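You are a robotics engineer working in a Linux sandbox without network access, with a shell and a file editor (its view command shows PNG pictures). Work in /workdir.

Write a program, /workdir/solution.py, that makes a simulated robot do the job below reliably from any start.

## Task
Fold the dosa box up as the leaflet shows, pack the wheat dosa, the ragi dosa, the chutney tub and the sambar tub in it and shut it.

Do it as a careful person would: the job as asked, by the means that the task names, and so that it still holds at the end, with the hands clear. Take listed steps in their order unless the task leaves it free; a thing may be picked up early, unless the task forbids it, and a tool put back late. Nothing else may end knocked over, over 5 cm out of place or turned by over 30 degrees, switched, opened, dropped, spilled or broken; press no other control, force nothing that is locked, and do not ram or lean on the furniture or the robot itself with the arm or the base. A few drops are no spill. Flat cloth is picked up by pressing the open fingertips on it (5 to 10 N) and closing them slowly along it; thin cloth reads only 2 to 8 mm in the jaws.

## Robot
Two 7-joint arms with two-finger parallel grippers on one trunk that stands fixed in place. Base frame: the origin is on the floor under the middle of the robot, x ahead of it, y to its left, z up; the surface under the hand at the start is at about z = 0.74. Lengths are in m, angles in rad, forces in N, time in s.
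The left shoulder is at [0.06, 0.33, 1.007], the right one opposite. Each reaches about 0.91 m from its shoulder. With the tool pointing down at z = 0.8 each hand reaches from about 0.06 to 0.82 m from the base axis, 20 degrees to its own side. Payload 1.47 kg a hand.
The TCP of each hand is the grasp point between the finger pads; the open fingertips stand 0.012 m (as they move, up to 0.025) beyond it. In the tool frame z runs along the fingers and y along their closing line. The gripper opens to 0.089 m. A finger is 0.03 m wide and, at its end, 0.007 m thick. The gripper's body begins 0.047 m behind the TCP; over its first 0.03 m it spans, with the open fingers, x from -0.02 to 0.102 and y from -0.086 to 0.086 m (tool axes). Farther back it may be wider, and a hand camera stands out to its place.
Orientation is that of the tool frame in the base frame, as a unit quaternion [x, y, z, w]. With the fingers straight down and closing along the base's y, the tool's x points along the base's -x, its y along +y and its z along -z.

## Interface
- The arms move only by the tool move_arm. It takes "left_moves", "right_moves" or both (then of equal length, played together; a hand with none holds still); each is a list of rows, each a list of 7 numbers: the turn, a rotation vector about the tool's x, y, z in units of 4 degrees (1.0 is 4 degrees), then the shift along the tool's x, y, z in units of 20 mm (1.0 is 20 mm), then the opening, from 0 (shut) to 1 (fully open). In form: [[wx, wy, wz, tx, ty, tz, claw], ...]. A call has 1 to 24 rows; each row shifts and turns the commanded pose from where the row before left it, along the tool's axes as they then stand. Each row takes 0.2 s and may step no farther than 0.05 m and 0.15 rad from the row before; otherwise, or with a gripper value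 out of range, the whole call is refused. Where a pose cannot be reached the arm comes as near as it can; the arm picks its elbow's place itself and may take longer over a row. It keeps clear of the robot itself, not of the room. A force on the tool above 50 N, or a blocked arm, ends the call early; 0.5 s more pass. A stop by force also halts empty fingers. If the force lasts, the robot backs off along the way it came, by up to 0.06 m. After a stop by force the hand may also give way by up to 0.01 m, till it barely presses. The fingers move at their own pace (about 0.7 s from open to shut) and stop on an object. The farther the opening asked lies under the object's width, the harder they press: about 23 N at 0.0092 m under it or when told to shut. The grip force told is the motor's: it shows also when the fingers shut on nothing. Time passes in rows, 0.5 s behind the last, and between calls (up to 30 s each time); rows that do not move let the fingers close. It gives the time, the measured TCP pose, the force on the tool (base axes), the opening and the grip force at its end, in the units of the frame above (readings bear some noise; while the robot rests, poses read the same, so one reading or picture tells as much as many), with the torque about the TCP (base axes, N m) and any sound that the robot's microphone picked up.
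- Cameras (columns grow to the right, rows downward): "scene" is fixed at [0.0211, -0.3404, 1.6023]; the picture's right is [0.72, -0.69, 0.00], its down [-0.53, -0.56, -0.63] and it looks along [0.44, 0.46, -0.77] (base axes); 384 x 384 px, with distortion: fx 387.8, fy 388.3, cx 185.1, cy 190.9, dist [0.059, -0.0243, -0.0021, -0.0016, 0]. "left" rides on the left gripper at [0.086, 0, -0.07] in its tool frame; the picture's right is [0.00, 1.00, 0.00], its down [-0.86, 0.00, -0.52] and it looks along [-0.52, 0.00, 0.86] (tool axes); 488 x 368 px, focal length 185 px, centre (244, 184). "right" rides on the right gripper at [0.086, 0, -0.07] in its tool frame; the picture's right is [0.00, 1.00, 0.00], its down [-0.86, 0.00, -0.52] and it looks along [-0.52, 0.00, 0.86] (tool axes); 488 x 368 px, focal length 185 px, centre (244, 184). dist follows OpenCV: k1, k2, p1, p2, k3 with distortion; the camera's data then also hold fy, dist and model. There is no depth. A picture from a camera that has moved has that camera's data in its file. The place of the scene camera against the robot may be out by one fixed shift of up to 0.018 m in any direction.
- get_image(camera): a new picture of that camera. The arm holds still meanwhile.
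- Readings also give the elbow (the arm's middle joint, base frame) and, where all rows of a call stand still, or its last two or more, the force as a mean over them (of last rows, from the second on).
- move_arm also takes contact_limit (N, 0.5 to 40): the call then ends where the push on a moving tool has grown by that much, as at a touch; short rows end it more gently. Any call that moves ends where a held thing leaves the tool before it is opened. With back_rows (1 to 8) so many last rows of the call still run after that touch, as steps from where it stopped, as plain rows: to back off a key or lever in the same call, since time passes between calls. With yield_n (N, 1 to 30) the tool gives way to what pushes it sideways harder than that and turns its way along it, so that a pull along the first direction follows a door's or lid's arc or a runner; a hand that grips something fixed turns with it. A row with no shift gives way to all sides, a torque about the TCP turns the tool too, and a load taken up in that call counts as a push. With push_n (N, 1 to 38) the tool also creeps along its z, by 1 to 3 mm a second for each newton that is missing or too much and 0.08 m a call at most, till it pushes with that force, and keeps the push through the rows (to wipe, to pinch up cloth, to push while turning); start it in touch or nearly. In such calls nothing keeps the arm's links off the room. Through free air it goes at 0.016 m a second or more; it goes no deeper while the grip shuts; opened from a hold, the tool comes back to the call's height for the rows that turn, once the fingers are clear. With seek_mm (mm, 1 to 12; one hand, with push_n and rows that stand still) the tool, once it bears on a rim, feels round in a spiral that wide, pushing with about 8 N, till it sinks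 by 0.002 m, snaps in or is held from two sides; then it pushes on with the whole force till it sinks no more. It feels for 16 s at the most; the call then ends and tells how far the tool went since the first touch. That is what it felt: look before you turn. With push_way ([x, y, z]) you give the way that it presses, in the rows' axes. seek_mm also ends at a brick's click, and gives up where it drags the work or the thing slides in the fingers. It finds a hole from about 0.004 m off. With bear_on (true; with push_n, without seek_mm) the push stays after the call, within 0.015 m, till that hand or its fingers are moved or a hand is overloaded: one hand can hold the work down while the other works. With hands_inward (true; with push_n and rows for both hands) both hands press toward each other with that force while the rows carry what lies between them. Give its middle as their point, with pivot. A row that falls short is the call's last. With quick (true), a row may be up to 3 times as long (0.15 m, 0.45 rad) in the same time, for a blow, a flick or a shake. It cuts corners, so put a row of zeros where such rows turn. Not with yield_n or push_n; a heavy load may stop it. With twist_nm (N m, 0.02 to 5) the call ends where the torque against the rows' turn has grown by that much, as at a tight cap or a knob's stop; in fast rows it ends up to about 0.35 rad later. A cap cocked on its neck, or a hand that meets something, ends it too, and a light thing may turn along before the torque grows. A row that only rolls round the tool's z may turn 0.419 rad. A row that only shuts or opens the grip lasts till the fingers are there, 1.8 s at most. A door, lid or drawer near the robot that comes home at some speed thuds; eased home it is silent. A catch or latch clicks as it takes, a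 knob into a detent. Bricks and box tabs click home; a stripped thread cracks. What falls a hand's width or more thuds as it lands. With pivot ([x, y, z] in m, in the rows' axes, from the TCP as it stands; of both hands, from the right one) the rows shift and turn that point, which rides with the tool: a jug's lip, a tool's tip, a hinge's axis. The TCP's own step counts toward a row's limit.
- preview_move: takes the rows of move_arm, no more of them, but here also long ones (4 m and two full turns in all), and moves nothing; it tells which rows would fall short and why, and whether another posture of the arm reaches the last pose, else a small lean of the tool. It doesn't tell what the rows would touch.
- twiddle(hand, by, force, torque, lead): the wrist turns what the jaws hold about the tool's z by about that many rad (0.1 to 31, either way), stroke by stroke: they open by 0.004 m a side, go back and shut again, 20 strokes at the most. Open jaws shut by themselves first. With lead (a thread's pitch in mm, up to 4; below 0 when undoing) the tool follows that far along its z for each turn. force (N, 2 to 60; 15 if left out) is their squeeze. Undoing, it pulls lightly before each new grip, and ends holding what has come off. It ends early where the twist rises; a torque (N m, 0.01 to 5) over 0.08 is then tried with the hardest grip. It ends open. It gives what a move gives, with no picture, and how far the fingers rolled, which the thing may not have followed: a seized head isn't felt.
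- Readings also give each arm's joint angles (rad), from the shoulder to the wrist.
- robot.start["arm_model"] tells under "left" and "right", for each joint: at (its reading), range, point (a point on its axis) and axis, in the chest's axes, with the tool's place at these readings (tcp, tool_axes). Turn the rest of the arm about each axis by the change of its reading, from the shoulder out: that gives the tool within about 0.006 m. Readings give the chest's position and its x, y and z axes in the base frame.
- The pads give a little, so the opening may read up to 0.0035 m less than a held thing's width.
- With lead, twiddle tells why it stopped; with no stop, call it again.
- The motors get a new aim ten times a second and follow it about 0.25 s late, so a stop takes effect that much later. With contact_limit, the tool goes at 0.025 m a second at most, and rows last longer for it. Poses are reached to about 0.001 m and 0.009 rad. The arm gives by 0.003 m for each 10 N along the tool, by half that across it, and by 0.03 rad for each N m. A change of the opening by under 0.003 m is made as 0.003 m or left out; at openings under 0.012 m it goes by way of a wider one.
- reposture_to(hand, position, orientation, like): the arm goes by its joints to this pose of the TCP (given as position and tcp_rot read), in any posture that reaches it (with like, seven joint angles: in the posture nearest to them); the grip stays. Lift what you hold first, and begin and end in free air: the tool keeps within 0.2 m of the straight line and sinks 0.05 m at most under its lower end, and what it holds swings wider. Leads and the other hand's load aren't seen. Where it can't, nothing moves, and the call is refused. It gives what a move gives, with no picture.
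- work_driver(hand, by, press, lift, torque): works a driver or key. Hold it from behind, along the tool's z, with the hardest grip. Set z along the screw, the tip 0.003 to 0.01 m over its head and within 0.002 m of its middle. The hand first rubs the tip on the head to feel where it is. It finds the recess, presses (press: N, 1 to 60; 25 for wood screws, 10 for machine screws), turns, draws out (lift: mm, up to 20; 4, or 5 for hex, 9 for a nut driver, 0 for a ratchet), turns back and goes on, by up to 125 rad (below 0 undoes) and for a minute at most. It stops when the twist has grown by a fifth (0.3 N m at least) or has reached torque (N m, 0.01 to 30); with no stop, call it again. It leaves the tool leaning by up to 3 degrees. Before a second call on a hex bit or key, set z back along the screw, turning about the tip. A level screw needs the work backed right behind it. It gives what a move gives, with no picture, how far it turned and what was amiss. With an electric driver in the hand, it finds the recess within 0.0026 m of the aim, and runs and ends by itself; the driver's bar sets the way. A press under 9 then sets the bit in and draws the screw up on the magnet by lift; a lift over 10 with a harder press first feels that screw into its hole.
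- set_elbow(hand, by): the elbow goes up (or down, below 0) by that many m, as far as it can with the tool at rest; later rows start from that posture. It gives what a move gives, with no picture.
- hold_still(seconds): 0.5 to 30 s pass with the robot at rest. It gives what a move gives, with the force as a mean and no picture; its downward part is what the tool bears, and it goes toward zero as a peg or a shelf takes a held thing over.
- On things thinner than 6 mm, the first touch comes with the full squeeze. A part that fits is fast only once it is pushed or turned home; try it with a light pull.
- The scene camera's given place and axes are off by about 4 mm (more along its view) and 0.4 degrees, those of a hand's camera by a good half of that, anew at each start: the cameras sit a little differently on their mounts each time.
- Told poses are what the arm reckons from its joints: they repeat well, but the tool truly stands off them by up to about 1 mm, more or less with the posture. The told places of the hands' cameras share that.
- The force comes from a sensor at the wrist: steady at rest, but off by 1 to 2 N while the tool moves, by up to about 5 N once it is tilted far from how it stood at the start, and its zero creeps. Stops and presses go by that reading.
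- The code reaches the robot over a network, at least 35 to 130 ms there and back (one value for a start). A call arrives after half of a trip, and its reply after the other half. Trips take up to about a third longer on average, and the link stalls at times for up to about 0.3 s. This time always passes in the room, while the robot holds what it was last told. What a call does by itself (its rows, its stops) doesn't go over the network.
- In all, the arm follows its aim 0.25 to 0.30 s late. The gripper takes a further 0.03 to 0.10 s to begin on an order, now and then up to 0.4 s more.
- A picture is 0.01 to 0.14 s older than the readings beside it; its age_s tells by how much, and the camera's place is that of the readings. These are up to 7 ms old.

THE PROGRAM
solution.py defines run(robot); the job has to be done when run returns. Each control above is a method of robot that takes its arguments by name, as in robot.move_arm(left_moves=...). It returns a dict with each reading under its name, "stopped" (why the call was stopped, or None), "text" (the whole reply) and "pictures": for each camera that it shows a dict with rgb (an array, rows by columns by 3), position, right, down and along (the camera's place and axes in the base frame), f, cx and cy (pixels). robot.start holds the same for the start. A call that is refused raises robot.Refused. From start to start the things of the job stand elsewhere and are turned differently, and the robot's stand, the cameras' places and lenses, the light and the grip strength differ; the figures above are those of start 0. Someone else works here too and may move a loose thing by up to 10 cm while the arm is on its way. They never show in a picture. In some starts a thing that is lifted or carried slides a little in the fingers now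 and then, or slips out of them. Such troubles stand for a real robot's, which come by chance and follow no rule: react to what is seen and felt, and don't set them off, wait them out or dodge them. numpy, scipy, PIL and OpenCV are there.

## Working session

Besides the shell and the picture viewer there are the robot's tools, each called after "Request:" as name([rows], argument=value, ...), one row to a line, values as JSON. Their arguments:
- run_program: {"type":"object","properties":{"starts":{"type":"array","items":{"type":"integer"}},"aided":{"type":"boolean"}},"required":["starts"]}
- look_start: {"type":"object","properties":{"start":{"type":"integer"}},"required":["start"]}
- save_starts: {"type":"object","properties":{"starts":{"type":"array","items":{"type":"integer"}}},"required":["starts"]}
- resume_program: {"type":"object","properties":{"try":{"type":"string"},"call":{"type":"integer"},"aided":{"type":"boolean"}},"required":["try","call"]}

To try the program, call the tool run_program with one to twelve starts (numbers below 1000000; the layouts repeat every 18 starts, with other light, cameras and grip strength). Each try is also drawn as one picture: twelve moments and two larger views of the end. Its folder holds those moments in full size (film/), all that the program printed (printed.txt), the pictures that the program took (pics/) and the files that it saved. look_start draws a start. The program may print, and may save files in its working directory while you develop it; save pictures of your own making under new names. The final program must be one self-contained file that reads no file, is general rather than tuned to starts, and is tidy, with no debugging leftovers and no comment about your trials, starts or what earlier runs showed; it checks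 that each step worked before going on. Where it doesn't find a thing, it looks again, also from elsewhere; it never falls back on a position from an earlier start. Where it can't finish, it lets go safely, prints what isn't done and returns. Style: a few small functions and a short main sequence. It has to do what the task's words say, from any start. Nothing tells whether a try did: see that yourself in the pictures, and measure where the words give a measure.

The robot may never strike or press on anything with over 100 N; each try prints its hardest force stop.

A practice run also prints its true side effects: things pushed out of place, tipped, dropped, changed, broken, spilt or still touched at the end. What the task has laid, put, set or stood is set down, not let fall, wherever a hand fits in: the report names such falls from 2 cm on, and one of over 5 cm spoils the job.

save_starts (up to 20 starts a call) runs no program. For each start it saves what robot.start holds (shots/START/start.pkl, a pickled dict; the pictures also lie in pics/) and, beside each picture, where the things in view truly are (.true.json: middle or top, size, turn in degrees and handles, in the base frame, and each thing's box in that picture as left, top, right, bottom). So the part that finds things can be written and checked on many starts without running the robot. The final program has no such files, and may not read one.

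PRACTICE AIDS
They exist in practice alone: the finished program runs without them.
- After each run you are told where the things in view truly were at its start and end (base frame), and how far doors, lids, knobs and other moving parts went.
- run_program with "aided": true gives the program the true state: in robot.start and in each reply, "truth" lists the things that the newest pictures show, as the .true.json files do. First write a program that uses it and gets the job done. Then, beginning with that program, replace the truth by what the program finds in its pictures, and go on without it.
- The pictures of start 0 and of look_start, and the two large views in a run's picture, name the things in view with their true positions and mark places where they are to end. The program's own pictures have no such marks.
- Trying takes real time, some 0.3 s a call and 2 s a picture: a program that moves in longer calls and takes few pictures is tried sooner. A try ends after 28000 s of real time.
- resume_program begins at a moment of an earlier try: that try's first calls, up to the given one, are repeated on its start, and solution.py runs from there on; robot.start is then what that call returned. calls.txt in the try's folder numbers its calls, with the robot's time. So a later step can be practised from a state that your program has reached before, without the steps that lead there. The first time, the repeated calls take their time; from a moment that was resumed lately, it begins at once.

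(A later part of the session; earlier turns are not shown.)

```bash
cd /workdir && cat src/e_moves.py
```

```text
# ---------------------------------------------------------------- the moves

class Move:
    """One piece of work: its ways, the working hand's chief poses in each, and how it is performed."""

    ways, helps, hands = [None], [], list(HALVES)

    def leeway(self, cell, places, how):
        return np.inf

    def outcome(self, box):
        """The box as it should be afterwards, and the folds to measure with the angles they may have."""
        return box, {}

    def done(self, box):
        return True


def fits_beside(box, pose):
    """Whether the hand's body is clear of the box."""
    return gap(np.c_[pose.p + Chain.HAND[1:, :3] @ pose.R.T, Chain.HAND[1:, 3]], box.balls()) > -0.005


class Held(Move):
    """A move for which the other hand presses the card onto the table at one of some spots."""

    push = np.zeros(3)

    def hold_at(self, *spots):
        self.helps = list(product(spots, range(0, 360, 45)))

    def helping(self, box, aid):
        spot, toward = aid
        R = box.attitude(toward, toward, 15)
        return [tips_at(box.at(*spot, CARD + 0.006), R, 0.0)]

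    def admits(self, box, aid):
        return fits_beside(box, *self.helping(box, aid))

    def brace(self, arm, box, aid):
        arm.go(*self.helping(box, aid))
        arm.bear(box.R @ self.push)


class Fork:
    """Poses of open fingers whose narrow sides face a crease: r runs outward from it, z up from the table."""

    WIDTH = 0.05

    def __init__(self, box, name, inward, along):
        panel = PANELS[name]
        self.out, self.along = box.R @ heading(panel.out), box.R @ heading(panel.out + 90)
        self.o = box.at(*panel.hinge, 0) + along * self.along
        self.R, self.side = box.attitude(panel.out + 180 * inward), 1 if inward else -1

    def pose(self, r, z, finger=0, roll=0.0, yaw=0.0):
        across = finger * (self.WIDTH / 2 + 0.0025)
        return tips_at(self.o + r * self.out + across * self.along + z * Z, rot(Z, yaw) @ rot(self.out, roll) @ self.R,
                       self.WIDTH, 0.015 * self.side, across * np.sign(self.along @ self.R[:, 1]))

    def arc(self, radius, deg):
        """Against the outer face of the panel, which stands at this angle."""
        return self.pose(radius * cos(deg) + CARD / 2 * sin(deg), CARD / 2 * (1 - cos(deg)) + radius * sin(deg))

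    def offset(self, arm, *place):
        return arm.pose().p - self.pose(*place).p


def press_edge(arm, fork, length, first, push):
    """Feel for the table beside a panel, then press one finger on the panel's edge; gives how far out that was."""
    arm.go(fork.pose(length + 0.009, 0.005, *first))
    arm.sync()
    arm.run(fork.pose(length + 0.009, -0.004, *first), step=0.001, contact_limit=3)
    floor = fork.offset(arm, length + 0.009, 0, *first)[2]
    if floor > 0.002:
        raise Trouble("the fingers did not come down on the table")
    arm.sync()
    rises = 0.0003 * push["push_n"] * max((arm.aim.p - arm.chain.shoulder) @ fork.out, 0)  # as the arm gives
    fork.o = fork.o + (floor - rises) * Z
    arm.go(fork.pose(length + 0.009, 0.0002 + rises, *first), fork.pose(length + 0.002, 0.0002 + rises, *first))
    arm.go(fork.pose(length + 0.002, 0.0002, *first), STAY, STAY, **push)
    for _ in range(5):
        felt = fork.offset(arm, length, 0, *first) @ fork.out
        if felt < -0.008:
            break
        if arm.force() @ fork.out > 0.75 * push["push_n"]:
            return felt
        arm.go(STAY, STAY, STAY, **push)
    raise Trouble("the finger missed the card's edge")


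def lift_edge(arm, fork, length, force, rise):
    """Raise a flat panel: one finger presses on its edge and rises, then the other takes over from lower down."""
    roll, yaw = np.degrees(np.array([rise, 0.0035]) / (fork.WIDTH + 0.005))
    push = dict(push_n=force, push_way=[fork.side, 0, 0])
    felt = press_edge(arm, fork, length, (1, 0, yaw), push)

    def out(z):
        return 0.002 + np.sqrt(length ** 2 - z ** 2)

    arm.go(*[fork.pose(out(rise * t), 0.0002 + 1.06 * rise * t, 1, roll * t, yaw)
             for t in (0.05, 0.15, 0.3, 0.5, 0.75, 1)], **push)
    arm.go(*[fork.pose(out(rise), 0.0002 + 1.06 * rise, 1, roll, yaw * t) for t in (0.5, 0)],
           *[fork.pose(out(rise), 0.0008, -1, roll, -yaw * t) for t in (0.3, 0.6, 1)], **push)
    heights = rise + (length * sin(48) - rise) * np.linspace(0, 1, 8 + int(length / 0.018))[1:] ** (1 + 1.6 * length)
    arm.go(*[fork.pose(out(z), z - rise + 0.0008, -1, roll * max(0, 1 - k / 3), -yaw * np.clip(2 - k / 3, 0, 1))
             for k, z in enumerate(heights, 1)], **push)
    arm.sync()
    fork.o = fork.o + felt * fork.out


class Crease(Held):
    """Raise a panel and bend it so far past its angle that it springs back to it."""

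    def __init__(self, name, length, force, peak, dwell, rest, spots, shifts=(0,)):
        self.name, self.length, self.force, self.peak, self.dwell, self.rest = name, length, force, peak, dwell, rest
        self.ways = [(inward, along) for along in shifts for inward in (False, True)]
        self.push = -4 * heading(PANELS[name].out)
        self.hold_at(*spots)

    def poses(self, box, how):
        fork = Fork(box, self.name, *how)
        return [fork.pose(self.length + 0.009, 0.005), fork.arc(self.length - 0.01, self.peak)]

    def perform(self, arm, box, how):
        fork, radius, angle = Fork(box, self.name, *how), self.length - 0.0095, box.folds.get(self.name, 0)
        if angle < 40:
            lift_edge(arm, fork, self.length, self.force, 0.005 if self.length < 0.06 else 0.01)
        else:
            arm.go(fork.pose(self.length + 0.009, 0.03), fork.arc(radius, min(angle - 15, 50)), step=0.02)
        way = [fork.arc(radius, a) for a in np.linspace(65, self.peak, 2 + int((self.peak - 65) / 20))]
        arm.go(*way, step=0.008)
        arm.wait(self.dwell)
        arm.go(*way[::-1], fork.pose(self.length, self.length + 0.01), step=0.02)

    def outcome(self, box):
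        ears = {name: -16 for name, panel in PANELS.items() if panel.parent == self.name and "ear" in name}
        return box.folded({self.name: self.rest, **ears}), {self.name: np.arange(0.01, 115, 2.5)}

    def done(self, box):
        return box.folds[self.name] > self.rest - 10


class Ears(Held):
    """Swing a standing side's two ears in with the shut fingers, then set the side upright again."""

    def __init__(self, half):
        self.g, self.half, self.peaks = HALVES[half], half, {"front": 145, "back": 145}
        self.ways = [self.g * camera for camera in (90, 45, 135, 0, 180, -90, -45, -135)]
        self.hold_at(*[(u, -0.045 * self.g) for u in (0, 0.04, -0.04)])

    def against(self, box, camera, spot, normal, lean_to=0, lean=0):
        """The shut fingertips beside a spot of the card that faces this way."""
        block = attitude(camera)
        aside = block @ (np.tanh(4 * normal @ block) * [0.015, 0.0065, 0])
        return tips_at(box.at(*(spot + CARD / 2 * normal + aside)), box.attitude(camera, lean_to, lean), 0.0)

    def ear(self, box, camera, end, deg, z=0.01):
        mirror = np.array([end, self.g, 1])
        spot = np.array([0.0833, 0.1022, z]) + 0.036 * heading(-deg)
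        return self.against(box, camera, mirror * spot, mirror * heading(90 - deg), 90 - 90 * end, 6)

    def poses(self, box, camera):
        return [self.ear(box, camera, end, deg, z) for end in (-1, 1)
                for deg, z in ((-40, 0.075), (-40, 0.01), (145, 0.01), (60, 0.075))]

    def perform(self, arm, box, camera):
        for ear, peak in self.peaks.items():
            def at(deg, z=0.01):
                return self.ear(box, camera, 1 if ear == "back" else -1, deg, z)
            arm.go(at(-40, 0.075), at(-40), step=0.03)
            arm.go(*map(at, (-15, 10, 35, 60, 75, 90, 105, 120, 133, peak)), step=0.01)
            arm.wait(4)
            arm.go(*map(at, (120, 105, 90, 75, 65)), at(60, 0.075), step=0.02)
        way = [self.against(box, camera, np.array([0, self.g * (0.1 + r), z]), self.g * Y)
               for r, z in ((0.025, 0.075), (0.025, 0.035), (0.01, 0.035), (0, 0.035))]
        arm.go(*way[:3])
        arm.run(way[3], step=0.003, contact_limit=3)
        arm.go(*way[1::-1])

    def outcome(self, box):
        ears = [f"{self.half} {ear} ear" for ear in ("front", "back")]
        return box.folded(dict.fromkeys(ears, 83)), dict.fromkeys(ears, np.arange(-20, 125, 3.5))

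    def done(self, box):
        self.peaks = {ear: peak for ear, peak in self.peaks.items() if box.folds[f"{self.half} {ear} ear"] < 74}
        return not self.peaks


class Roll(Held):
    """Push the raised front wall upright, roll the inner wall down behind it and press its tabs home."""

    ways = [90, -90]
    OVER = ((92, 62, 0), (66, 70, 0), (40, 86, 0), (8, 93, 0), (-10, 92, 0), (-23, 85, 0), (-25, 72, 0), (-27, 52, 0))
    DOWN = ((-26, 52, 42), (-27, 44, 38), (-26, 36, 33), (-26, 28, 29), (-27, 17, 29), (-28, 10, 30))
    LOCKED = dict.fromkeys(["front wall", "wall top", "inner wall", "left side", "right side",
                            "left front ear", "right front ear"], 90)

    def __init__(self):
        self.push, self.clicks = 2 * X, 0
        self.hold_at((0.035, -0.035), (0.035, 0.035), (0.05, 0))

    def finger(self, box, camera, r, z, w):
        """The inner fingertip r outside the front crease and z over the table, in mm."""
        return tips_at(box.at(-END - (r + w / 2) / 1000, 0, z / 1000), box.attitude(camera), w / 1000)

    def poses(self, box, camera):
        return [self.finger(box, camera, *spot) for spot in (self.OVER[0], self.OVER[-1], (-27, 13, 29))]

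    def perform(self, arm, box, camera):
        def at(r, z, w):
            return self.finger(box, camera, r, z, w)

        arm.go(at(*self.OVER[0]))
        arm.go(*[at(*spot) for spot in self.OVER[1:]], step=0.008)
        arm.go(*[at(*spot) for spot in self.DOWN], step=0.003)
        for _ in range(7):
            w = 1000 * arm.pose().w
            if w < 11:
                break
            arm.go(at(-w, 7, w + 2.5), STAY)
            arm.go(*[at(5.5 - less, z, less)._replace(w=max(less / 1000 - 0.01, 0))
                     for less, z in np.linspace((w - 2, 7.5), (max(w - 12, 9), 14), 6)], STAY)
        arm.go(Pose(w=0.04))
        arm.go(at(-23, 70, 40), at(-3.5, 75, 0), STAY, STAY, at(-3.5, 56, 0))
        for _ in range(3):
            arm.go(*[STAY] * 4, push_n=25)
            self.clicks += sum(line.count("click") for line in re.findall(r"heard:.*", arm.readings["text"]))
            if self.clicks >= 2 or arm.force()[2] > 22:
                break
        arm.sync()

    def outcome(self, box):
        return box.folded(self.LOCKED if self.clicks else {"front wall": 52, "wall top": 57, "inner wall": 31}), {}

    def done(self, box):
        return self.clicks > 0


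def pinch(box, how, lean, tipped, w, back=0.0):
    """The fingers round a side wall of the tray, which is tipped backward by an angle."""
    g, camera = how
    turn, hinge = rot(box.R[:, 1], tipped), box.at(END, 0, CARD / 2)
    p, R, _ = tips_at(box.at(0.02 * lean / 45, g * SIDE, 0.019), box.attitude(camera, 180, lean), 0.0)
    return Pose(hinge + turn @ (p - back * R[:, 2] - hinge), turn @ R, w)


def grasp_wall(arm, open_pose):
    arm.go(open_pose, step=0.02)
    arm.go(Pose(w=0.0015))
    if not 0.001 < arm.pose().w < 0.006:
        raise Trouble("the fingers did not get hold of the side wall")


class Slide(Move):
    """Take the box by a standing side and slide it to another place."""

    def __init__(self, box, goal):
        self.goal = goal
        self.ways = [(g, camera) for half, g in HALVES.items() for camera in (0, 180)
                     if box.folds.get(half + " side", 0) > 70]

    def poses(self, box, how):
        return [pinch(Box(place), how, 0, 0, 0.035) for place in np.linspace(box.place, self.goal, 4)]

    def perform(self, arm, box, how):
        way = self.poses(box, how)
        grasp_wall(arm, way[0])
        arm.go(*[pose._replace(w=None) for pose in way[1:]], STAY, step=0.015)
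        arm.go(Pose(w=0.035))

    def outcome(self, box):
        return Box(self.goal, box.folds), {}


class Tip(Move):
    """Take the tray by a side and turn it about the back wall's crease, while the lid lies on the table."""

    ways = [(-1, 0), (1, 0)]

    def __init__(self, *angles):
        self.angles = angles

    def poses(self, box, how):
        start = box.folds.get("base", 0)
        return [pinch(box, how, 45, start, 0.035, 0.05), *[pinch(box, how, 45, a, 0.035) for a in (start, *self.angles)]]

    def perform(self, arm, box, how):
        near, around = self.poses(box, how)[:2]
        arm.go(near)
        grasp_wall(arm, around)
        for start, end in zip((box.folds.get("base", 0), *self.angles), self.angles):
            arm.go(*[pinch(box, how, 45, a, None) for a in np.linspace(start, end, 2 + int(abs(end - start) / 7))[1:]])
            arm.wait(2)
        arm.go(Pose(w=0.035))
        arm.go(pinch(box, how, 45, self.angles[-1], 0.035, 0.05))

    def outcome(self, box):
        if self.angles[-1]:
            return box.folded({"base": 32, "back wall": 32}), {"base": np.arange(10, 60, 1.5)}
        return box.folded({"base": 0, "back wall": 24, "lid": -1}), {"back wall": np.arange(5, 50, 1.5)}

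    def done(self, box):
        return box.folds["back wall"] > 12


def on_lid(box, phi, a):
    """A point of the lid's outer face, a from its crease, when lid and back wall together are turned by phi."""
    wall = min(90, phi - np.interp(phi, (35, 95), (0, 7)))
    return box.at(END + WALL * cos(wall) + a * cos(phi) + CARD / 2 * sin(phi), 0,
                  CARD / 2 + WALL * sin(wall) + a * sin(phi) - CARD / 2 * cos(phi))


class Shut(Move):
    """One hand swings the lid over and backs the back wall; the other stops the box and guides the flap in."""

    ways, helps = [90, -90], [180, 0]

    def forward(self, box, R):
        """Which way the tool's y runs toward the box's front."""
        return -np.sign(R[:, 1] @ box.R[:, 0])

    def ridge(self, box, camera, phi, away=0.0):
        """The shut fingers' back against the ridge between lid and flap."""
        lean, up = np.interp(phi, (21, 41), (12, 22)), np.interp(phi, (21, 41), (0.03, 0.02))
        R = box.attitude(camera, 0, lean)
        return tips_at(on_lid(box, phi, 0.164) + away * box.R[:, 0] + up * R[:, 2], R, 0.0,
                       y=self.forward(box, R) * (0.0055 + 0.2 * up))

    def face(self, box, camera, phi, a, lean, w):
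        """The front fingertip on the lid."""
        R = box.attitude(camera, 0, lean)
        edge = w / 2 + 0.0055 * np.clip((180 - phi - lean) / 10, 0, 1)
        return tips_at(on_lid(box, phi, a), R, w, y=self.forward(box, R) * edge)

    def clamp(self, box, camera, ajar, w, behind):
        """The rear fingertip behind the back wall, the front one on the lid."""
        depth = 0.0065 * cos(ajar) + CARD / 2 - (0.0055 + behind) * sin(ajar)
        R = box.attitude(camera, 0, ajar + np.degrees(np.arcsin(depth / w)))
        return tips_at(box.at(0.088 + behind, 0, 0.043), R, w, y=-self.forward(box, R) * w / 2)

    def stop(self, box, camera, u, z):
        return tips_at(box.at(u - 0.015, 0, z), box.attitude(camera), 0.0)

    def poses(self, box, camera):
        return [self.ridge(box, camera, box.folds["back wall"], 0.03), self.face(box, camera, 95, 0.143, 22, 0.0),
                self.face(box, camera, 122, 0.115, 22, 0.088), self.clamp(box, camera, 0, 0.074, 0)]

    def helping(self, box, camera):
        return [self.stop(box, camera, u, z) for u, z in ((-0.097, 0.035), (-0.118, 0.068))]

    def admits(self, box, camera):
        return True

    def brace(self, arm, box, camera):
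        self.camera = camera
        arm.go(self.stop(box, camera, -0.097, 0.035), self.stop(box, camera, -0.089, 0.035), step=0.02)

    def perform(self, arm, box, camera):
        def guide(*spots, step=0.005):
            arm.other.go(*[self.stop(box, self.camera, *spot) for spot in spots], STAY, step=step)

        start = box.folds["back wall"] + box.folds["lid"]
        arm.go(self.ridge(box, camera, start, 0.03))
        arm.go(*[self.ridge(box, camera, phi) for phi in np.linspace(start, 70, 8)],
               *[self.face(box, camera, phi, 0.143, 22, 0.0) for phi in (82, 95)], step=0.02)
        arm.go(self.face(box, camera, 108, 0.135, 22, 0.088), self.face(box, camera, 122, 0.115, 22, 0.088), step=0.008)
        guide((-0.1, 0.045), (-0.118, 0.068), step=0.04)
        arm.go(*[self.face(box, camera, *spot, 0.088) for spot in ((132, 0.1, 20), (144, 0.085, 18), (154, 0.074, 18))],
               self.clamp(box, camera, 19, 0.088, 0.009), step=0.008)
        box = Box(box.place - 0.004 * box.R[:, 0])
        arm.go(self.clamp(box, camera, 17.5, 0.074, 0), STAY, step=0.0015)
        guide((-0.105, 0.062), (-0.095, 0.06), (-0.085, 0.056), (-0.0755, 0.054))
        arm.go(self.clamp(box, camera, 8, 0.074, 0), STAY, step=0.002)
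        guide((-0.09, 0.055), (-0.11, 0.07))
        arm.go(self.clamp(box, camera, -3, 0.074, 0), STAY, STAY, step=0.002)
        arm.by(box.R @ [0.005, 0, 0.02], step=0.02)

    def outcome(self, box):
        shut = dict.fromkeys(["left back ear", "right back ear", "left wing", "right wing", "flap"], 90)
        return Box(box.place - 0.005 * box.R[:, 0], {**box.folds, **shut, "back wall": 89, "lid": 91}), {"lid": np.arange(30.1, 100, 1.5)}

    def done(self, box):
        return box.folds["lid"] > 85


def holding(food, point, camera):
    """The open fingers round a food whose underside is at this point."""
    return tips_at(point + 0.004 * Z, attitude(camera), food.width)._replace(w=food.width + 0.019)


class Lay(Move):
    """Set the foods down in the tray, coming from the board's side and with the camera away from the lid."""

    ways = [-90, -135, 180, 135, 90]

    def __init__(self, arm):
        self.hands = [arm.side]

    def leeway(self, cell, places, toward):
        return np.sum((cell.room.board_middle - places)[:, :2] * rot(Z, places[:, 2] + toward)[:, :2, 0], 1) - 0.27

    def poses(self, box, toward):
        spots = [0.19 * heading(toward) + Carry.HEIGHT * Z, *[(*food.spot, CARD) for food in FOODS.values()]]
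        return [holding(FOODS["wheat dosa"], box.at(*spot), box.place[2] + 180) for spot in spots]


class Carry(Move):
    """Take a food and carry it, just over the walls' height and round the lid, to over its spot in the tray."""

    HEIGHT = 0.057

    def __init__(self, arm, box, food, point, turn):
        self.hands, self.food, self.point = [arm.side], food, point
        cameras = turn + np.arange(0, 360, 180 if food.length > food.width else 30)
        self.ways = sorted(cameras, key=lambda camera: abs(self.turn(box, camera)))
        self.ways = [camera for camera in self.ways if fits_beside(box, holding(food, point, camera))] or self.ways

    def turn(self, box, camera):
        return (box.place[2] - camera) % 360 - 180

    def poses(self, box, camera):
        (u, v, _), spot = (self.point - box.o) @ box.R, self.food.spot
        round_lid = u > 0.03 and not in_tray(box, self.point)
        aside = np.copysign(0.19, v)
        via = [(u / 2 if abs(v) > 0.19 else u, aside), (0, aside)] if round_lid else np.linspace((u, v), spot, 4)[1:3]
        return [holding(self.food, self.point, camera)] + [
            holding(self.food, box.at(*place, self.HEIGHT), camera + share * self.turn(box, camera))
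            for place, share in zip([(u, v), *via, spot], (0, 0.5, 1, 1))]

    def perform(self, arm, box, camera):
        around, *way = self.poses(box, camera)
        arm.go(around, contact_limit=4)
        for w in np.arange(self.food.width + 0.0033, self.food.width - 0.012, -0.0031):
            arm.go(Pose(w=w), STAY)
            if arm.read("gripper_force") > self.food.grip:
                break
        else:
            raise Trouble("the fingers found nothing to hold")
        arm.go(*[pose._replace(w=None) for pose in way], step=0.025, carrying=True)


def in_tray(box, point):
    return np.all(np.abs((point - box.o) @ box.R)[:2] < (END, SIDE))


def set_down(arm, pose):
    """Lower what the hand holds till it stands, and let go of it."""
    arm.go(Pose(pose.p + 0.012 * Z, pose.R), step=0.025, carrying=True)
    arm.run(Pose(pose.p - 0.001 * Z), step=0.003, contact_limit=2.5, carrying=True)
    arm.go(Pose(w=arm.aim.w + 0.012))
```

```bash
cd /workdir && cat src/z_dev.py dev/off.py dev/ed.py; ls dev runs | head -150
```

```text
# ================================================================ development hooks (not in the final program)
import pickle, base64, time, traceback, zlib
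np.set_printoptions(suppress=True, linewidth=200, precision=4)
STD = ("time", "left_", "right_", "chest", "stops so far", "taken", "left joints allow", "right joints allow")
LOG, PICS = [], []


import builtins
TAIL = []


def print(*a):
    text = " ".join(map(str, a))
    with open("log.txt", "a") as f:
        f.write(text + "\n")
    if not text.startswith("      #"):
        TAIL.append(text)


class Spy:
    def __init__(self, robot, start, n):
        self.robot, self.start, self.n, self.Refused, self.t = robot, start, n, robot.Refused, 0
        self.last = dict(start)

    def __getattr__(self, name):
        def call(**kw):
            try:
                r = getattr(self.robot, name)(**kw)
            except self.Refused as e:
                self.n += 1
                print("   #%d REFUSED %s %s %s" % (self.n, name, str(e)[:300], kw if name != "move_arm" else ""))
                raise
            self.n += 1
            self.last.update(r)
            self.t = self.last.get("time", 0)
            odd = [l for l in r["text"].split("\n") if l and not l.startswith(STD) and "as much as was asked" not in l]
            if odd and name != "get_image":
                print("   #%d" % self.n, " | ".join(odd)[:230])
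            if name == "move_arm":
                for s in HALVES:
                    if s + "_moves" in kw and CELL:
                        b = CELL[0].box
                        print("      #%d %s" % (self.n, s[0]), np.round((np.array(r[s + "_position"]) - b.o) @ b.R * 1000, 1), np.round(np.array(r[s + "_ft_force"]) @ b.R, 1), "w %.1f" % (r[s + "_grip_width"] * 1000), "g %.1f" % r[s + "_gripper_force"])
            if name == "get_image":
                PICS.append(dict(n=self.n, side=kw["camera"], picture=r["pictures"][kw["camera"]], truth=things(r),
                                 readings={k: v for k, v in self.last.items() if k not in ("pictures", "truth", "text")}))
            return r
        return call


def things(r):
    t = r.get("truth") or []
    t = t["things"] if isinstance(t, dict) else t
    return {x["name"].replace("dosa box ", "").replace("lid ", ""): x for x in t}


def short(name):
    return "".join(w[0] for w in name.split()) if name != "base" else "TIP"


def true_box(box, pics):
    T = {}
    for p in pics:
        T.update(p["truth"])
    folds = {k: v["now"] for k, v in T.items() if "now" in v}
    if "dosa box" not in T:
        return None, folds
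    b = T["dosa box"]
    if b["tilt"] > 3 and "lid" not in T:
        return None, folds
    if b["tilt"] > 3:
        ax = T["lid"]["axis"]
        yaw = np.degrees(np.arctan2(ax[1], ax[0])) + 90
        place = np.array(T["lid"]["pivot"]) - 0.1345 * heading(yaw)
        folds["base"] = b["tilt"]
    else:
        yaw, place = b["yaw"] + 90, np.array(b["centre"])
        far = [T[k]["pivot"] for k in ("flap", "wall top") if k in T and abs(T[k]["pivot"][2] - 0.7415) < 0.002]
        if far:
            d = (np.array(far[0]) - place)[:2]
            a = np.degrees(np.arctan2(d[1], d[0]))
            yaw += (a - yaw + 90) % 180 - 90
    return np.r_[place[:2], box.place[2] + (yaw - box.place[2] + 180) % 360 - 180], folds


def report(cell, tag, pics):
    b = cell.box
    place, folds = true_box(b, pics)
    err = "" if place is None else "err %s" % np.round(np.r_[(np.r_[(b.place - place)[:2], 0] @ b.R)[:2] * 1000, (b.place - place)[2]], 1)
    names = [k for k in PANELS if b.folds.get(k, 0) or abs(folds.get(k, 0)) > 1.5]
    print("  #%d t%.0f %s (%.3f %.3f %.1f) %s " % (SPY[0].n, SPY[0].t, tag, *b.place, err) + " ".join(
        "%s %.0f%s" % (short(k), b.folds.get(k, 0), "/%.0f" % folds[k] if k in folds else "") for k in names))
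    if CHEAT and place is not None:
        cell.box = Box(place, {**b.folds, **{k: a + 0.01 for k, a in folds.items() if b.folds.get(k, 0) % 90 or abs(a - b.folds.get(k, 0)) > 6}})


def watched(f, tag):
    def g(cell, *a, **kw):
        k, prior, t0 = len(PICS), cell.box, time.process_time()
        entry = dict(tag=tag, prior=(prior.place, prior.folds), unsure=dict(a[1]) if tag == "track" and len(a) > 1 else {},
                     mounts={arm.side: arm.mount.copy() for arm in cell.arms})
        try:
            out = f(cell, *a, **kw)
        except Trouble as e:
            print("   !!", tag, e)
            out = None
            if not (CHEAT and tag == "track"):
                raise
        finally:
            entry.update(pics=list(range(k, len(PICS))), post=(cell.box.place, cell.box.folds))
            LOG.append(entry)
            report(cell, "%s[%d]" % (tag, len(LOG) - 1), PICS[k:])
        if CHEAT and tag == "track":
            return np.linalg.norm((cell.box.place - prior.place) * [1, 1, 0.003])
        return out
    return g


def told(f):
    def g(cell, move):
        out = f(cell, move)
        print(" > %s %s: %s %s aid %s  (#%d)" % (type(move).__name__, getattr(move, "name", getattr(move, "half", getattr(move, "goal", ""))), out[0].side, out[1], out[2], SPY[0].n))
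        return out
    return g


def spied(f):
    def g(cell, view, food):
        out = f(cell, view, food)
        name = [k for k in FOODS if FOODS[k] is food][0]
        t = PICS[-1]["truth"].get(name)
        LOG.append(dict(tag="food", name=name, pics=[len(PICS) - 1], mounts={arm.side: arm.mount.copy() for arm in cell.arms}, prior=(cell.box.place, cell.box.folds)))
        print("  #%d food[%d] %s" % (SPY[0].n, len(LOG) - 1, name), out and (np.round(out[0], 3), round(out[1])), "true", t and (t["centre"], t["yaw"], t["tilt"]))
        if CHEAT:
            return t and (np.r_[t["centre"][:2], t["foot_top_z"][0] + 0.0003], t["yaw"])
        return out
    return g


spot_food = spied(spot_food)
track, survey, take_up = watched(track, "track"), watched(survey, "survey"), told(take_up)
STEPS["find the blank"] = watched(get_bearings, "bearings")
SPY, CELL = [], []


def state_of(cell):
    return dict(n=SPY[0].n, box=(cell.box.place, cell.box.folds), room=cell.room and vars(cell.room),
                arms=[(a.mount, a.aim.w) for a in cell.arms], start={k: SPY[0].start[k] for k in ("arm_model", "chest axes", "chest position")})


def run(robot):
    saved = pickle.loads(zlib.decompress(base64.b64decode(STATE))) if STATE else None
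    SPY[:] = [Spy(robot, {**robot.start, **(saved["start"] if saved else {})}, saved["n"] if saved else 0)]
    cell = Cell(SPY[0])
    CELL[:] = [cell]
    del LOG[:], PICS[:]
    if saved:
        cell.box = Box(*saved["box"])
        cell.room = Room.__new__(Room)
        vars(cell.room).update(saved["room"])
        for a, (mount, w) in zip(cell.arms, saved["arms"]):
            a.mount, a.aim = mount, a.aim._replace(w=w)
    states = {}
    try:
        for k, (what, step) in enumerate(STEPS.items()):
            if FIRST <= k <= LAST:
                states[k] = state_of(cell)
                print("== %d %s (#%d t%.0f)" % (k, what, SPY[0].n, SPY[0].t))
                step(cell)
        states[LAST + 1] = state_of(cell)
        print("== finished (#%d t%.0f)" % (SPY[0].n, SPY[0].t), "mounts", [np.round(a.mount * 1000, 1) for a in cell.arms])
    except (Trouble, robot.Refused) as e:
        print("STOPPED:", e)
        try:
            let_go(cell)
        except Exception as e:
            print("let_go failed", e)
    except Exception:
        print(traceback.format_exc())
    finally:
        builtins.print("\n".join([t[:90] for t in TAIL if t.startswith(("Trying", "   !!"))][:5] + [TAIL[-1][-600:]]))
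        for p in PICS:
            p["picture"] = {**p["picture"], "rgb": cv2.imencode(".png", np.asarray(p["picture"]["rgb"]))[1]}
        pickle.dump(dict(log=LOG, pics=PICS, states=states, start={k: v for k, v in SPY[0].start.items() if k not in ("pictures",)}), open("log.pkl", "wb"))
"""offline helpers: run the program's vision on saved pictures"""
import json,pickle,glob,sys,time
for _f in sorted(glob.glob('/workdir/src/[a-m]_*.py')): exec(open(_f).read())
np.set_printoptions(suppress=True,linewidth=160)
class FakeRobot:
    class Refused(Exception): pass
    def __init__(self,start): self.start=start
    def get_image(self,camera): return {'pictures':self.start['pictures']}
def arms_of(st):
    rb=FakeRobot(st); rd=dict(st); L,R=Arm(rb,rd,'left'),Arm(rb,rd,'right'); L.other,R.other=R,L
    return L,R
def shot(k):
    st=pickle.load(open(f'/workdir/shots/{k}/start.pkl','rb'))
    T={t['name']:t for cc in ('scene','left','right') for t in json.load(open(f'/workdir/shots/{k}/pics/000_{cc}.true.json'))['things']}
    return st,T
def draw(view,box,rgb,k=2,marks=True):
    im=cv2.resize(np.ascontiguousarray(rgb[...,::-1]),None,fx=k,fy=k,interpolation=cv2.INTER_CUBIC)
    pt=lambda p:tuple(np.round((p+.5)*k-.5).astype(int).tolist())
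    P=box.rim(); s=view.shows(P)
    for p in view.pixels(P)[s]: cv2.circle(im,pt(p),1,(255,0,0),-1)
    if marks:
        for p in matches(view,box,3)[2]: cv2.circle(im,pt(p),1,(0,0,255),-1)
    return im
def sheet(ims,cols,out='/tmp/m.png'):
    ims=list(ims)+[ims[0]*0]*(-len(ims)%cols)
    cv2.imwrite(out,np.vstack([np.hstack(ims[i:i+cols]) for i in range(0,len(ims),cols)]))
def load(run):
    d=glob.glob(f'/workdir/runs/{run}')[0] if '_' in run else glob.glob(f'/workdir/runs/{run}_*')[0]
    return pickle.load(open(d+'/log.pkl','rb'))
def cell_of(L,k):
    st=L['states'][k]; c=Cell(FakeRobot({**L['start'],**st['start']}))
    c.box=Box(*st['box'])
    if st['room']: c.room=Room.__new__(Room); vars(c.room).update(st['room'])
    for a,(m,w) in zip(c.arms,st['arms']): a.mount=m
    return c
def view_of(L,i,mounts=None):
    p=L['pics'][i]; pic={**p['picture'],'rgb':cv2.imdecode(p['picture']['rgb'],1)}
    st={**L['start'],**p['readings'],'pictures':{p['side']:pic}}
    arms=dict(zip(HALVES,arms_of(st))); a=arms[p['side']]
    if mounts: a.mount=mounts[p['side']]
    v=View(a); v.rgb=pic['rgb']; v.truth=p['truth']
    return v
def entry(L,k):
    e=L['log'][k]; return e,[view_of(L,i,e['mounts']) for i in e['pics']]
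def plan_map(cell,boxes,size=2):
    r=cell.room; im=np.full(r.board.shape+(3,),255,np.uint8); im[r.board<0]=(80,140,200); im[r.tall<0]=(90,90,90)
    im[Room.CELLS[...,0]<r.front]=(200,200,200)
    im=cv2.resize(im,None,fx=size,fy=size,interpolation=cv2.INTER_NEAREST)
    for b,col in zip(boxes,[(0,0,0),(0,0,255),(0,160,0),(255,0,0),(255,0,255)]):
        for p in b.rim():
            i,j=((p-Room.CELLS[0,0])/Room.CELL*size)[:2]; cv2.circle(im,(int(j),int(i)),0,col,-1)
    return np.ascontiguousarray(im[::-1,::-1][20*size:200*size,50*size:-50*size])
def edit(p,*pairs):
    p='/workdir/src/'+p; s=open(p).read()
    for a,b in pairs:
        assert a in s,(p,a)
        s=s.replace(a,b)
    open(p,'w').write(s)
def between(p,a,b,new):
    p='/workdir/src/'+p; s=open(p).read(); i=s.index(a); j=s.index(b,i) if b else len(s)
    open(p,'w').write(s[:i]+new+s[j:])
dev:
ed.py
geo.py
kin.py
lay.py
model.py
mont.py
motion.py
off.py
plan_test.py
prim.py
shut.py
start0.py
t1.py
t10.py
t11.py
t12.py
t13.py
t14.py
t15.py
t16.py
t17.py
t18.py
t19.py
t2.py
t20.py
t21.py
t22.py
t23.py
t24.py
t25.py
t26.py
t27.py
t28.py
t29.py
t3.py
t30.py
t4.py
t5.py
t6.py
t7.py
t8.py
t9.py
track_test.py
trav.py

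runs:
002_start0
003_start0
004_start0
005_start0
006_start0
007_start0
008_start0
009_start0
010_start0
011_start0
012_start0
013_start0
014_start0
015_start0
016_start0
017_start0
018_start0
019_start0
020_start0
021_start0
022_start0
023_start0
024_start0
025_start0
026_start0
027_start0
028_start0
029_start0
030_start0
031_start0
032_start0
033_start0
034_start0
035_start0
036_start0
037_start0
038_start0
039_start0
040_start0
041_start0
042_start0
043_start0
044_start0
045_start0
046_start0
046_start1
046_start6
047_start0
047_start2
047_start3
047_start6
048_start0
048_start2
048_start3
048_start4
048_start5
048_start7
```

```bash
cd /workdir && grep -v "^      #" runs/048_start0/log.txt | cut -c1-260
```

```text
== 0 find the blank (#0 t0)
  #6 t6 survey[0] (0.444 0.207 -15.0) err [-2.6 -3.3  0.1] 
  #16 t28 bearings[1] (0.447 0.209 -15.1) err [ 0.1 -0.9 -0. ] 
== 1 fold the sides up (#16 t28)
  #20 t36 track[2] (0.447 0.209 -14.9) err [ 0.7 -1.2  0.1] 
 > Crease left side: left (False, 0) aid ((0, -0.04), 315)  (#20)
  #25 t42 track[3] (0.447 0.209 -14.9) err [ 0.7 -1.1  0.1] 
  #40 t70 track[4] (0.445 0.207 -15.1) err [-0.3  0.6  0. ] ls 87/86 lfe -16/-15 lbe -16/-15
  #46 t85 survey[5] (0.445 0.206 -15.2) err [ 0.  -0.3 -0.1] ls 88/86 lfe -15/-15 lbe -16/-15
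  #50 t115 track[6] (0.446 0.206 -15.1) err [ 0.4  0.6 -0. ] ls 88/86 lfe -15/-15 lbe -15/-15
 > Slide [  0.5049   0.1982 -30.1958]: left (1, 0) aid None  (#50)
  #56 t123 track[7] (0.505 0.199 -30.6) err [ 0.4  0.3 -0.3] ls 89/87 lfe -15/-15 lbe -15/-15
  #61 t132 track[8] (0.504 0.197 -30.5) err [ 1.2 -1.1 -0.2] ls 89/87 lfe -15/-15 lbe -15/-15
 > Crease right side: right (True, 0) aid ((-0.05, 0.04), 135)  (#61)
  #66 t138 track[9] (0.504 0.197 -30.5) err [ 1.2 -1.1 -0.2] ls 89/86 lfe -15/-15 lbe -15/-15
  #81 t167 track[10] (0.504 0.199 -30.2) err [ 0.6 -0.3 -0.4] ls 87/86 lfe -14/-15 lbe -16/-15 rs 86/87 rfe -19/-18 rbe -18/-18
== 2 fold the ears in (#81 t167)
  #85 t179 track[11] (0.504 0.201 -30.0) err [-0.4  0.4 -0.2] ls 88/86 lfe -15/-15 lbe -16/-15 rs 86/87 rfe -19/-18 rbe -18/-18
 > Ears left: left -45 aid ((0.04, -0.045), 270)  (#85)
  #88 t182 track[12] (0.504 0.201 -30.0) err [-0.4  0.5 -0.2] ls 88/86 lfe -15/-15 lbe -16/-15 rs 86/87 rfe -19/-18 rbe -18/-18
  #104 t218 track[13] (0.501 0.197 -30.2) err [-0.6  0.8  0. ] ls 89/87 lfe 87/87 lbe 86/85 rs 87/87 rfe -17/-18 rbe -18/-18
  #107 t226 track[14] (0.499 0.196 -30.2) err [-1.7 -0.9  0. ] ls 89/87 lfe 88/87 lbe 86/85 rs 86/87 rfe -18/-18 rbe -18/-18
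 > Ears right: right 0 aid ((0.04, 0.045), 90)  (#107)
  #111 t232 track[15] (0.499 0.196 -30.1) err [-1.5 -1.2  0.1] ls 90/87 lfe 87/87 lbe 86/85 rs 86/87 rfe -18/-18 rbe -18/-18
  #127 t268 track[16] (0.501 0.196 -30.1) err [ 0.7 -0.1  0.1] ls 87/87 lfe 88/87 lbe 88/85 rs 87/88 rfe 87/84 rbe 87/85
== 3 lock the front wall (#127 t268)
  #131 t275 track[17] (0.500 0.196 -30.1) err [-0.3 -0.2  0.1] ls 89/87 lfe 87/87 lbe 88/85 rs 88/88 rfe 85/84 rbe 87/85
 > Crease front wall: left (True, 0) aid ((0.04, -0.04), 0)  (#131)
  #137 t284 track[18] (0.500 0.196 -30.0) err [-0.2  0.2  0.2] ls 89/87 lfe 87/87 lbe 88/85 rs 89/88 rfe 84/84 rbe 87/85
  #152 t311 track[19] (0.498 0.193 -30.0) err [-0.1 -0.9 -0. ] fw 47/45 ls 88/87 lfe 87/87 lbe 87/85 rs 87/86 rfe 84/84 rbe 87/85
  #156 t319 track[20] (0.499 0.194 -30.1) err [-0.1  0.1 -0.1] fw 46/45 ls 88/87 lfe 87/87 lbe 86/85 rs 87/86 rfe 84/84 rbe 87/85
 > Roll : left -90 aid ((0.035, -0.035), 315)  (#156)
  #161 t325 track[21] (0.499 0.194 -30.1) err [-0.2  0.3 -0.1] fw 46/45 ls 88/87 lfe 87/87 lbe 86/85 rs 87/86 rfe 84/84 rbe 87/85
   #171 heard: click, click
  #176 t355 track[22] (0.494 0.192 -29.2) err [-1.7  0.4 -0.2] fw 90/89 wt 90/89 iw 90/90 ls 90/89 lfe 90/90 lbe 85/85 rs 90/90 rfe 90/90 rbe 85/85
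== 4 crease the back wall (#176 t355)
  #180 t363 survey[23] (0.494 0.191 -29.4) err [-1.1 -0.6 -0.4] fw 90/89 wt 90/89 iw 90/90 ls 90/89 lfe 90/90 lbe 85/85 rs 90/90 rfe 90/90 rbe 85/85
  #184 t380 track[24] (0.494 0.191 -29.2) err [-0.9 -0.6 -0.2] fw 90/89 wt 90/89 iw 90/90 ls 90/89 lfe 90/90 lbe 85/85 rs 90/90 rfe 90/90 rbe 84/85
 > Slide [  0.4788   0.3336 -65.4331]: left (-1, 0) aid None  (#184)
  #190 t390 track[25] (0.478 0.333 -65.3) err [-0.2  0.1 -0.3] fw 90/89 wt 90/89 iw 90/90 ls 90/89 lfe 90/90 lbe 84/85 rs 90/90 rfe 90/90 rbe 84/85
  #192 t392 track[26] (0.478 0.333 -65.3) err [ 0.3  0.1 -0.3] fw 90/89 wt 90/89 iw 90/90 ls 90/89 lfe 90/90 lbe 85/85 rs 90/90 rfe 90/90 rbe 85/85
 > Tip : left (-1, 0) aid None  (#192)
  #203 t410 track[27] (0.479 0.330 -65.3)  TIP 34 fw 90/89 wt 90/89 iw 90/90 bw 34/34 ls 90/89 lfe 90/90 lbe 84/84 rs 90/90 rfe 90/90 rbe 85/85
== 5 fold the wings and the flap (#203 t410)
  #208 t419 track[28] (0.479 0.330 -65.5) err [ 0.2  0.8 -0.2] TIP 33/34 fw 90 wt 90/89 iw 90 bw 33/34 ls 90/89 lfe 90 lbe 84/84 rs 90/90 rfe 90 rbe 85/85
 > Crease left wing: left (False, 0) aid ((0.2275, -0.045), 315)  (#208)
  #212 t424 track[29] (0.479 0.330 -65.5) err [ 0.1  0.5 -0.3] TIP 33/33 fw 90 wt 90 iw 90 bw 33/33 ls 90/89 lfe 90 lbe 84/84 rs 90/90 rfe 90 rbe 85/85
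  #227 t453 track[30] (0.478 0.331 -65.5) err [-1.9  0.4 -0.3] TIP 33/32 fw 90 wt 90/89 iw 90 bw 33/33 ls 90/89 lfe 90 lbe 83/84 lw 87/88 rs 90/90 rfe 90 rbe 83/85
  #234 t467 track[31] (0.478 0.330 -65.4) err [-1.3  0.1 -0.1] TIP 33/32 fw 90 wt 90/89 iw 90 bw 33/33 ls 90/89 lfe 90 lbe 83/84 lw 87/88 rs 90/90 rfe 90 rbe 84/85
 > Crease right wing: right (False, 0) aid ((0.2275, 0.045), 135)  (#234)
  #239 t474 track[32] (0.478 0.331 -65.4) err [-1.5  0.3 -0.2] TIP 33/33 fw 90 wt 90 iw 90 bw 33/32 ls 90/89 lfe 90 lbe 83/84 lw 87/88 rs 90/90 rfe 90 rbe 84/85
  #254 t502 track[33] (0.479 0.330 -65.4) err [ 0.7  0.8 -0.2] TIP 32/32 fw 90 wt 90/89 iw 90 bw 32/32 ls 90/89 lfe 90 lbe 83/84 lw 88/88 rs 90/90 rfe 90 rbe 84/85 rw 89/87
  #260 t514 track[34] (0.477 0.331 -65.4) err [-0.9 -0.6 -0.2] TIP 32/32 fw 90 wt 90/89 iw 90 bw 32/32 ls 90/89 lfe 90/90 lbe 83/84 lw 89/88 rs 90 rfe 90 rbe 84/85 rw 89/87
 > Crease flap: right (False, 0) aid ((0.2, 0.045), 135)  (#260)
  #265 t520 track[35] (0.477 0.330 -65.2) err [-1.1 -0.6 -0. ] TIP 32/32 fw 90 wt 90/89 iw 90 bw 32/32 ls 90/89 lfe 90 lbe 83/84 lw 89/88 rs 90/90 rfe 90 rbe 84/85 rw 89/87
  #281 t545 track[36] (0.478 0.331 -65.6) err [-1.   1.2 -0.4] TIP 32/31 fw 90 wt 90/89 iw 90 bw 32/32 f 65/66 ls 90/89 lfe 90 lbe 82/84 lw 88/88 rs 90/90 rfe 90 rbe 83/85 rw 88/87
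  #288 t556 track[37] (0.477 0.331 -65.7)  TIP 31 fw 90/89 wt 90/89 iw 90/90 bw 31/32 f 65 ls 90/89 lfe 90/90 lbe 84/84 lw 88 rs 90/90 rfe 90/90 rbe 83/85 rw 89
 > Tip : left (-1, 0) aid None  (#288)
  #297 t567 track[38] (0.477 0.331 -66.1) err [-1.1 -0.3 -0.1] fw 90/89 wt 90/89 iw 90/90 bw 30/30 l -0 f 65 ls 90/89 lfe 90/90 lbe 85 lw 89 rs 90/90 rfe 90/90 rbe 84/85 rw 89/87
== 6 pack the food (#297 t567)
  #307 t581 survey[39] (0.478 0.330 -65.9) err [-0.4  0.2  0.1] fw 90 wt 90/89 iw 90 bw 29/30 l 0/-1 f 66/66 ls 90 lfe 90 lbe 84/84 lw 88/88 rs 90/90 rfe 90/90 rbe 84/85 rw 87/87
  #311 t592 track[40] (0.478 0.331 -65.8) err [-0.8  0.2  0.2] fw 90/89 wt 90/89 iw 90/90 bw 29/30 l -1/-1 f 66 ls 90 lfe 90/90 lbe 84 lw 89 rs 90/90 rfe 90/90 rbe 84/85 rw 86/87
 > Slide [ 0.328   0.1805 18.1261]: left (-1, 0) aid None  (#311)
  #317 t602 track[41] (0.328 0.180 17.8) err [ 0.  -1.2 -0.2] fw 90/89 wt 90/89 iw 90/90 bw 30/30 l -1 f 66 ls 90 lfe 90/90 lbe 85/84 lw 89 rs 90/90 rfe 90/90 rbe 85/85 rw 86/87
  #318 food[42] wheat dosa None true ([0.407, -0.051, 0.765], -160.0, 0)
  #323 food[43] wheat dosa (array([ 0.413, -0.048,  0.75 ]), 21) true ([0.407, -0.051, 0.765], -160.0, 0)
  #327 food[44] wheat dosa None true ([0.407, -0.051, 0.765], -160.0, 0)
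Trying again: the hand cannot get at the food
  #329 food[45] wheat dosa None true ([0.407, -0.051, 0.765], -160.0, 0)
  #333 food[46] wheat dosa (array([ 0.413, -0.049,  0.75 ]), 21) true ([0.407, -0.051, 0.765], -160.0, 0)
  #337 food[47] wheat dosa None true ([0.407, -0.051, 0.765], -160.0, 0)
Trying again: the hand cannot get at the food
  #339 food[48] wheat dosa None true ([0.407, -0.051, 0.765], -160.0, 0)
  #343 food[49] wheat dosa (array([ 0.413, -0.049,  0.75 ]), 20) true ([0.407, -0.051, 0.765], -160.0, 0)
  #347 food[50] wheat dosa None true ([0.407, -0.051, 0.765], -160.0, 0)
Trying again: the hand cannot get at the food
  #349 food[51] wheat dosa None true ([0.407, -0.051, 0.765], -160.0, 0)
  #353 food[52] wheat dosa (array([ 0.413, -0.048,  0.75 ]), 19) true ([0.407, -0.051, 0.765], -160.0, 0)
  #357 food[53] wheat dosa None true ([0.407, -0.051, 0.765], -160.0, 0)
Trying again: the hand cannot get at the food
  #359 food[54] wheat dosa None true ([0.407, -0.051, 0.765], -160.0, 0)
  #363 food[55] wheat dosa (array([ 0.413, -0.049,  0.75 ]), 20) true ([0.407, -0.051, 0.765], -160.0, 0)
  #367 food[56] wheat dosa None true ([0.407, -0.051, 0.765], -160.0, 0)
Trying again: the hand cannot get at the food
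  #369 food[57] wheat dosa None true ([0.407, -0.051, 0.765], -160.0, 0)
  #373 food[58] wheat dosa (array([ 0.413, -0.048,  0.75 ]), 21) true ([0.407, -0.051, 0.765], -160.0, 0)
  #377 food[59] wheat dosa None true ([0.407, -0.051, 0.765], -160.0, 0)
Trying again: the hand cannot get at the food
STOPPED: the wheat dosa does not get into the box
```

```bash
cd /workdir && awk '/> Roll/{f=1} f' runs/048_start7/log.txt | cut -c1-240 | head -70; ls runs/048_start7 runs/048_start7/film
```

```text
 > Roll : left 90 aid ((0.035, -0.035), 315)  (#153)
      #154 r [ 40.2 -39.5  34.5] [0.  0.5 1. ] w 0.0 g 23.1
      #155 r [ 39.3 -41.3  30. ] [-2.5  2.3 31. ] w 0.0 g 21.9
      #156 r [ 39.2 -41.2  30. ] [-1.   0.4 32.6] w 0.0 g 21.9
      #157 r [ 39.2 -41.2  30. ] [-0.3 -0.2 32.9] w 0.0 g 21.7
  #158 t328 track[21] (0.534 0.187 -33.2) err [ 0.4  0.3 -0.2] fw 47/45 ls 85/84 lfe 83/83 lbe 88/86 rs 86/84 rfe 83/83 rbe 83/83
      #159 l [-178.4   -0.9   87. ] [-0.2  0.3  0.7] w 0.0 g 22.0
      #160 l [-55.3   0.1  82.4] [1.4 0.1 6.4] w 0.0 g 22.9
      #161 l [-72.9   0.3  39.8] [-6.7  0.5 10.1] w 31.0 g 5.5
      #162 l [-70.9   0.2  35.4] [-3.6 -0.4  7.4] w 35.3 g 4.4
      #163 l [-81.5  -0.8  36.8] [ 1.7  0.3 -6.4] w 15.5 g 23.9
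   #164 stopped in row 1 (right hand): the force on the tool passed its limit at 50 N (the readings are from after the stop); the commanded pose is now the measured one
      #164 l [-81.3  -0.2  37.1] [0.1 0.3 0.3] w 18.0 g 0.1
Trying again: the left hand was held up: stopped in row 1 (right hand): the force on the tool passed its limit at 50 N (the readings are from after the stop); the commanded pose is now the measured one
      #165 l [-82.   -0.5 159.5] [0.1 0.3 0.5] w 18.0 g 0.0
      #166 r [ 42.8 -38.2  90.8] [-0.3  0.1  0. ] w 0.0 g 22.7
      #167 r [ 43.2 -38.4 159.7] [-0.3  0.4 -0.4] w 0.0 g 22.5
      #171 l [-143.4  -78.9  340.2] [-0.2  0.3  0.3] w 0.0 g 20.6
  #173 t363 survey[22] (0.535 0.185 -32.9) err [ 1.6 -0.9  0.1] fw 63/51 wt 0/54 iw 0/56 ls 87/86 lfe 83/84 lbe 88/86 rs 88/87 rfe 83/85 rbe 83/83
  #176 t375 track[23] (0.534 0.186 -32.8) err [ 0.8 -0.7  0.2] fw 63/51 wt 0/54 iw 0/56 ls 86/86 lfe 83/84 lbe 88/86 rs 89/87 rfe 83/85 rbe 83/83
 > Roll : left 90 aid ((0.035, -0.035), 315)  (#176)
      #177 r [ 39.5 -39.5  33.8] [-0.4 -0.1  0.9] w 0.0 g 22.3
      #178 r [ 38.7 -41.6  30.2] [-2.4  2.  31.2] w 0.0 g 21.9
      #179 r [ 38.7 -41.6  30.1] [-1.1  0.2 32.9] w 0.0 g 21.4
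      #180 r [ 38.7 -41.5  30.1] [-0.3 -0.5 33.1] w 0.0 g 22.4
  #181 t382 track[24] (0.534 0.187 -33.0) err [ 0.4 -0.3  0. ] fw 63/51 wt 0/54 iw 0/55 ls 86/86 lfe 83/84 lbe 88/86 rs 89/86 rfe 83/84 rbe 83/83
      #182 l [-179.5    0.1   85.9] [-0.2  0.1  0. ] w 0.0 g 21.3
      #183 l [-59.6   0.6  76.2] [-0.1  0.3  0.5] w 0.0 g 21.1
      #184 l [-73.1   0.7  35.2] [ 1.7 -0.1  2.9] w 29.5 g 0.1
      #185 l [-72.3   0.6  32.4] [1.7 0.4 3. ] w 32.8 g 0.2
      #186 l [-82.9   0.9  39.9] [1.9 0.2 2.3] w 6.8 g 0.1
      #187 l [-82.6   0.9  40.4] [ 1.8 -0.2  3. ] w 41.0 g 0.1
      #188 l [-83.4   0.8  79.6] [-0.1  0.5  0.3] w 0.0 g 18.2
      #189 l [-82.9   0.1  56.3] [-0.2  0.3  0.3] w 0.0 g 17.9
      #190 l [-83.3   1.1  32. ] [-0.1  0.4  0.4] w 0.0 g 18.8
      #191 l [-83.2   0.8  26.8] [-10.2  -2.7  26. ] w 0.0 g 21.8
      #192 l [-83.7   0.6 148.7] [-0.1  0.3  0.3] w 0.0 g 18.5
      #193 r [ 39.3 -47.4  61.9] [-0.  -0.1  0.1] w 0.0 g 22.8
      #194 r [ 39.  -47.1 159.4] [-0.3 -0.2  0.2] w 0.0 g 22.8
  #196 t409 track[25] (0.519 0.191 -32.8) err [-14.2  -0.7   0.2] fw 52/14 wt 58/54 iw 36/55 ls 86/85 lfe 78/83 lbe 88/86 rs 87/85 rfe 83/83 rbe 83/83
  #198 t412 track[26] (0.515 0.194 -32.8) err [-18.6  -0.    0.2] fw 45/14 wt 58/54 iw 35/55 ls 86/85 lfe 79/83 lbe 88/86 rs 87/85 rfe 84/83 rbe 83/83
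 > Roll : left 90 aid ((0.035, -0.035), 315)  (#198)
      #199 r [ 38.9 -39.   32.8] [-0.4 -0.   0.5] w 0.0 g 22.8
      #200 r [ 39.7 -41.   30.4] [-1.   2.2 30.4] w 0.0 g 21.7
      #201 r [ 39.6 -40.9  30.3] [-0.7 -0.3 33.6] w 0.0 g 21.6
      #202 r [ 39.5 -41.   30.3] [ 0.4  0.1 32.2] w 0.0 g 21.6
  #203 t418 track[27] (0.516 0.193 -32.8) err [-17.2  -0.2   0.2] fw 43/14 wt 58/54 iw 35/55 ls 87/85 lfe 80/83 lbe 88/86 rs 87/85 rfe 87/83 rbe 83/83
      #204 l [-179.3   -0.8   86.2] [-0.  -0.1  0.7] w 0.0 g 18.3
      #205 l [-59.4  -1.1  76.2] [0.1 0.3 0.4] w 0.0 g 18.3
      #206 l [-72.3  -0.6  36.5] [ 1.9 -0.1  3.7] w 31.3 g 0.1
      #207 l [-70.8  -0.9  33.2] [1.7 0.9 3.7] w 36.0 g 0.1
      #208 l [-80.6  -1.1  40.5] [ 3.4 -0.3  3.1] w 20.5 g 22.5
      #209 l [-76.5  -1.1  32.7] [1.9 0.6 3. ] w 24.5 g 0.1
      #210 l [-83.9  -1.3  42.5] [ 5.5 -1.5  5.1] w 22.0 g 22.2
      #211 l [-76.4  -1.1  32.7] [2.4 0.1 2.6] w 25.9 g 0.0
      #212 l [-84.2  -0.9  41.3] [ 4.6 -1.   4.6] w 23.0 g 22.0
      #213 l [-75.9  -1.   32.7] [1.7 0.  3.1] w 27.7 g 0.1
      #214 l [-83.9  -1.1  41.4] [ 4.7 -1.   4.6] w 22.3 g 22.3
      #215 l [-76.3  -1.2  33. ] [1.8 0.4 3. ] w 26.3 g 0.0
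      #216 l [-83.9  -1.   42.3] [ 4.9 -1.7  4.7] w 22.3 g 21.8
      #217 l [-76.1  -0.9  32.9] [ 1.8 -0.   3. ] w 26.6 g 0.1
      #218 l [-83.9  -0.9  41.7] [ 4.9 -1.5  4.8] w 22.3 g 21.9
      #219 l [-76.3  -0.9  32.9] [1.6 0.2 3. ] w 26.6 g 0.0
      #220 l [-84.4  -1.   41.6] [ 4.5 -0.8  4.2] w 22.3 g 22.1
      #221 l [-82.7  -1.   44.5] [1.5 0.1 3.4] w 42.5 g 0.0
      #222 l [-83.5  -0.7  80.2] [0.1 0.2 0.4] w 0.0 g 21.6
      #223 l [-81.6  -1.   60.6] [ 2. -0.  5.] w 0.0 g 21.0
      #224 l [-75.   -0.3  47.1] [10.5 -1.1  9.1] w 0.0 g 21.3
      #225 l [-73.   -0.5  31.3] [14.6 -0.8  5.3] w 0.0 g 21.2
      #226 l [-80.6   0.2 151.9] [-0.   0.2  0.2] w 0.0 g 20.8
runs/048_start7:
calls.txt
film
film.png
log.pkl
log.txt
pics
printed.txt
solution.py

runs/048_start7/film:
00_0s.png
01_27s.png
02_45s.png
03_78s.png
04_121s.png
05_154s.png
06_184s.png
07_236s.png
08_280s.png
09_347s.png
10_416s.png
11_506s.png
```

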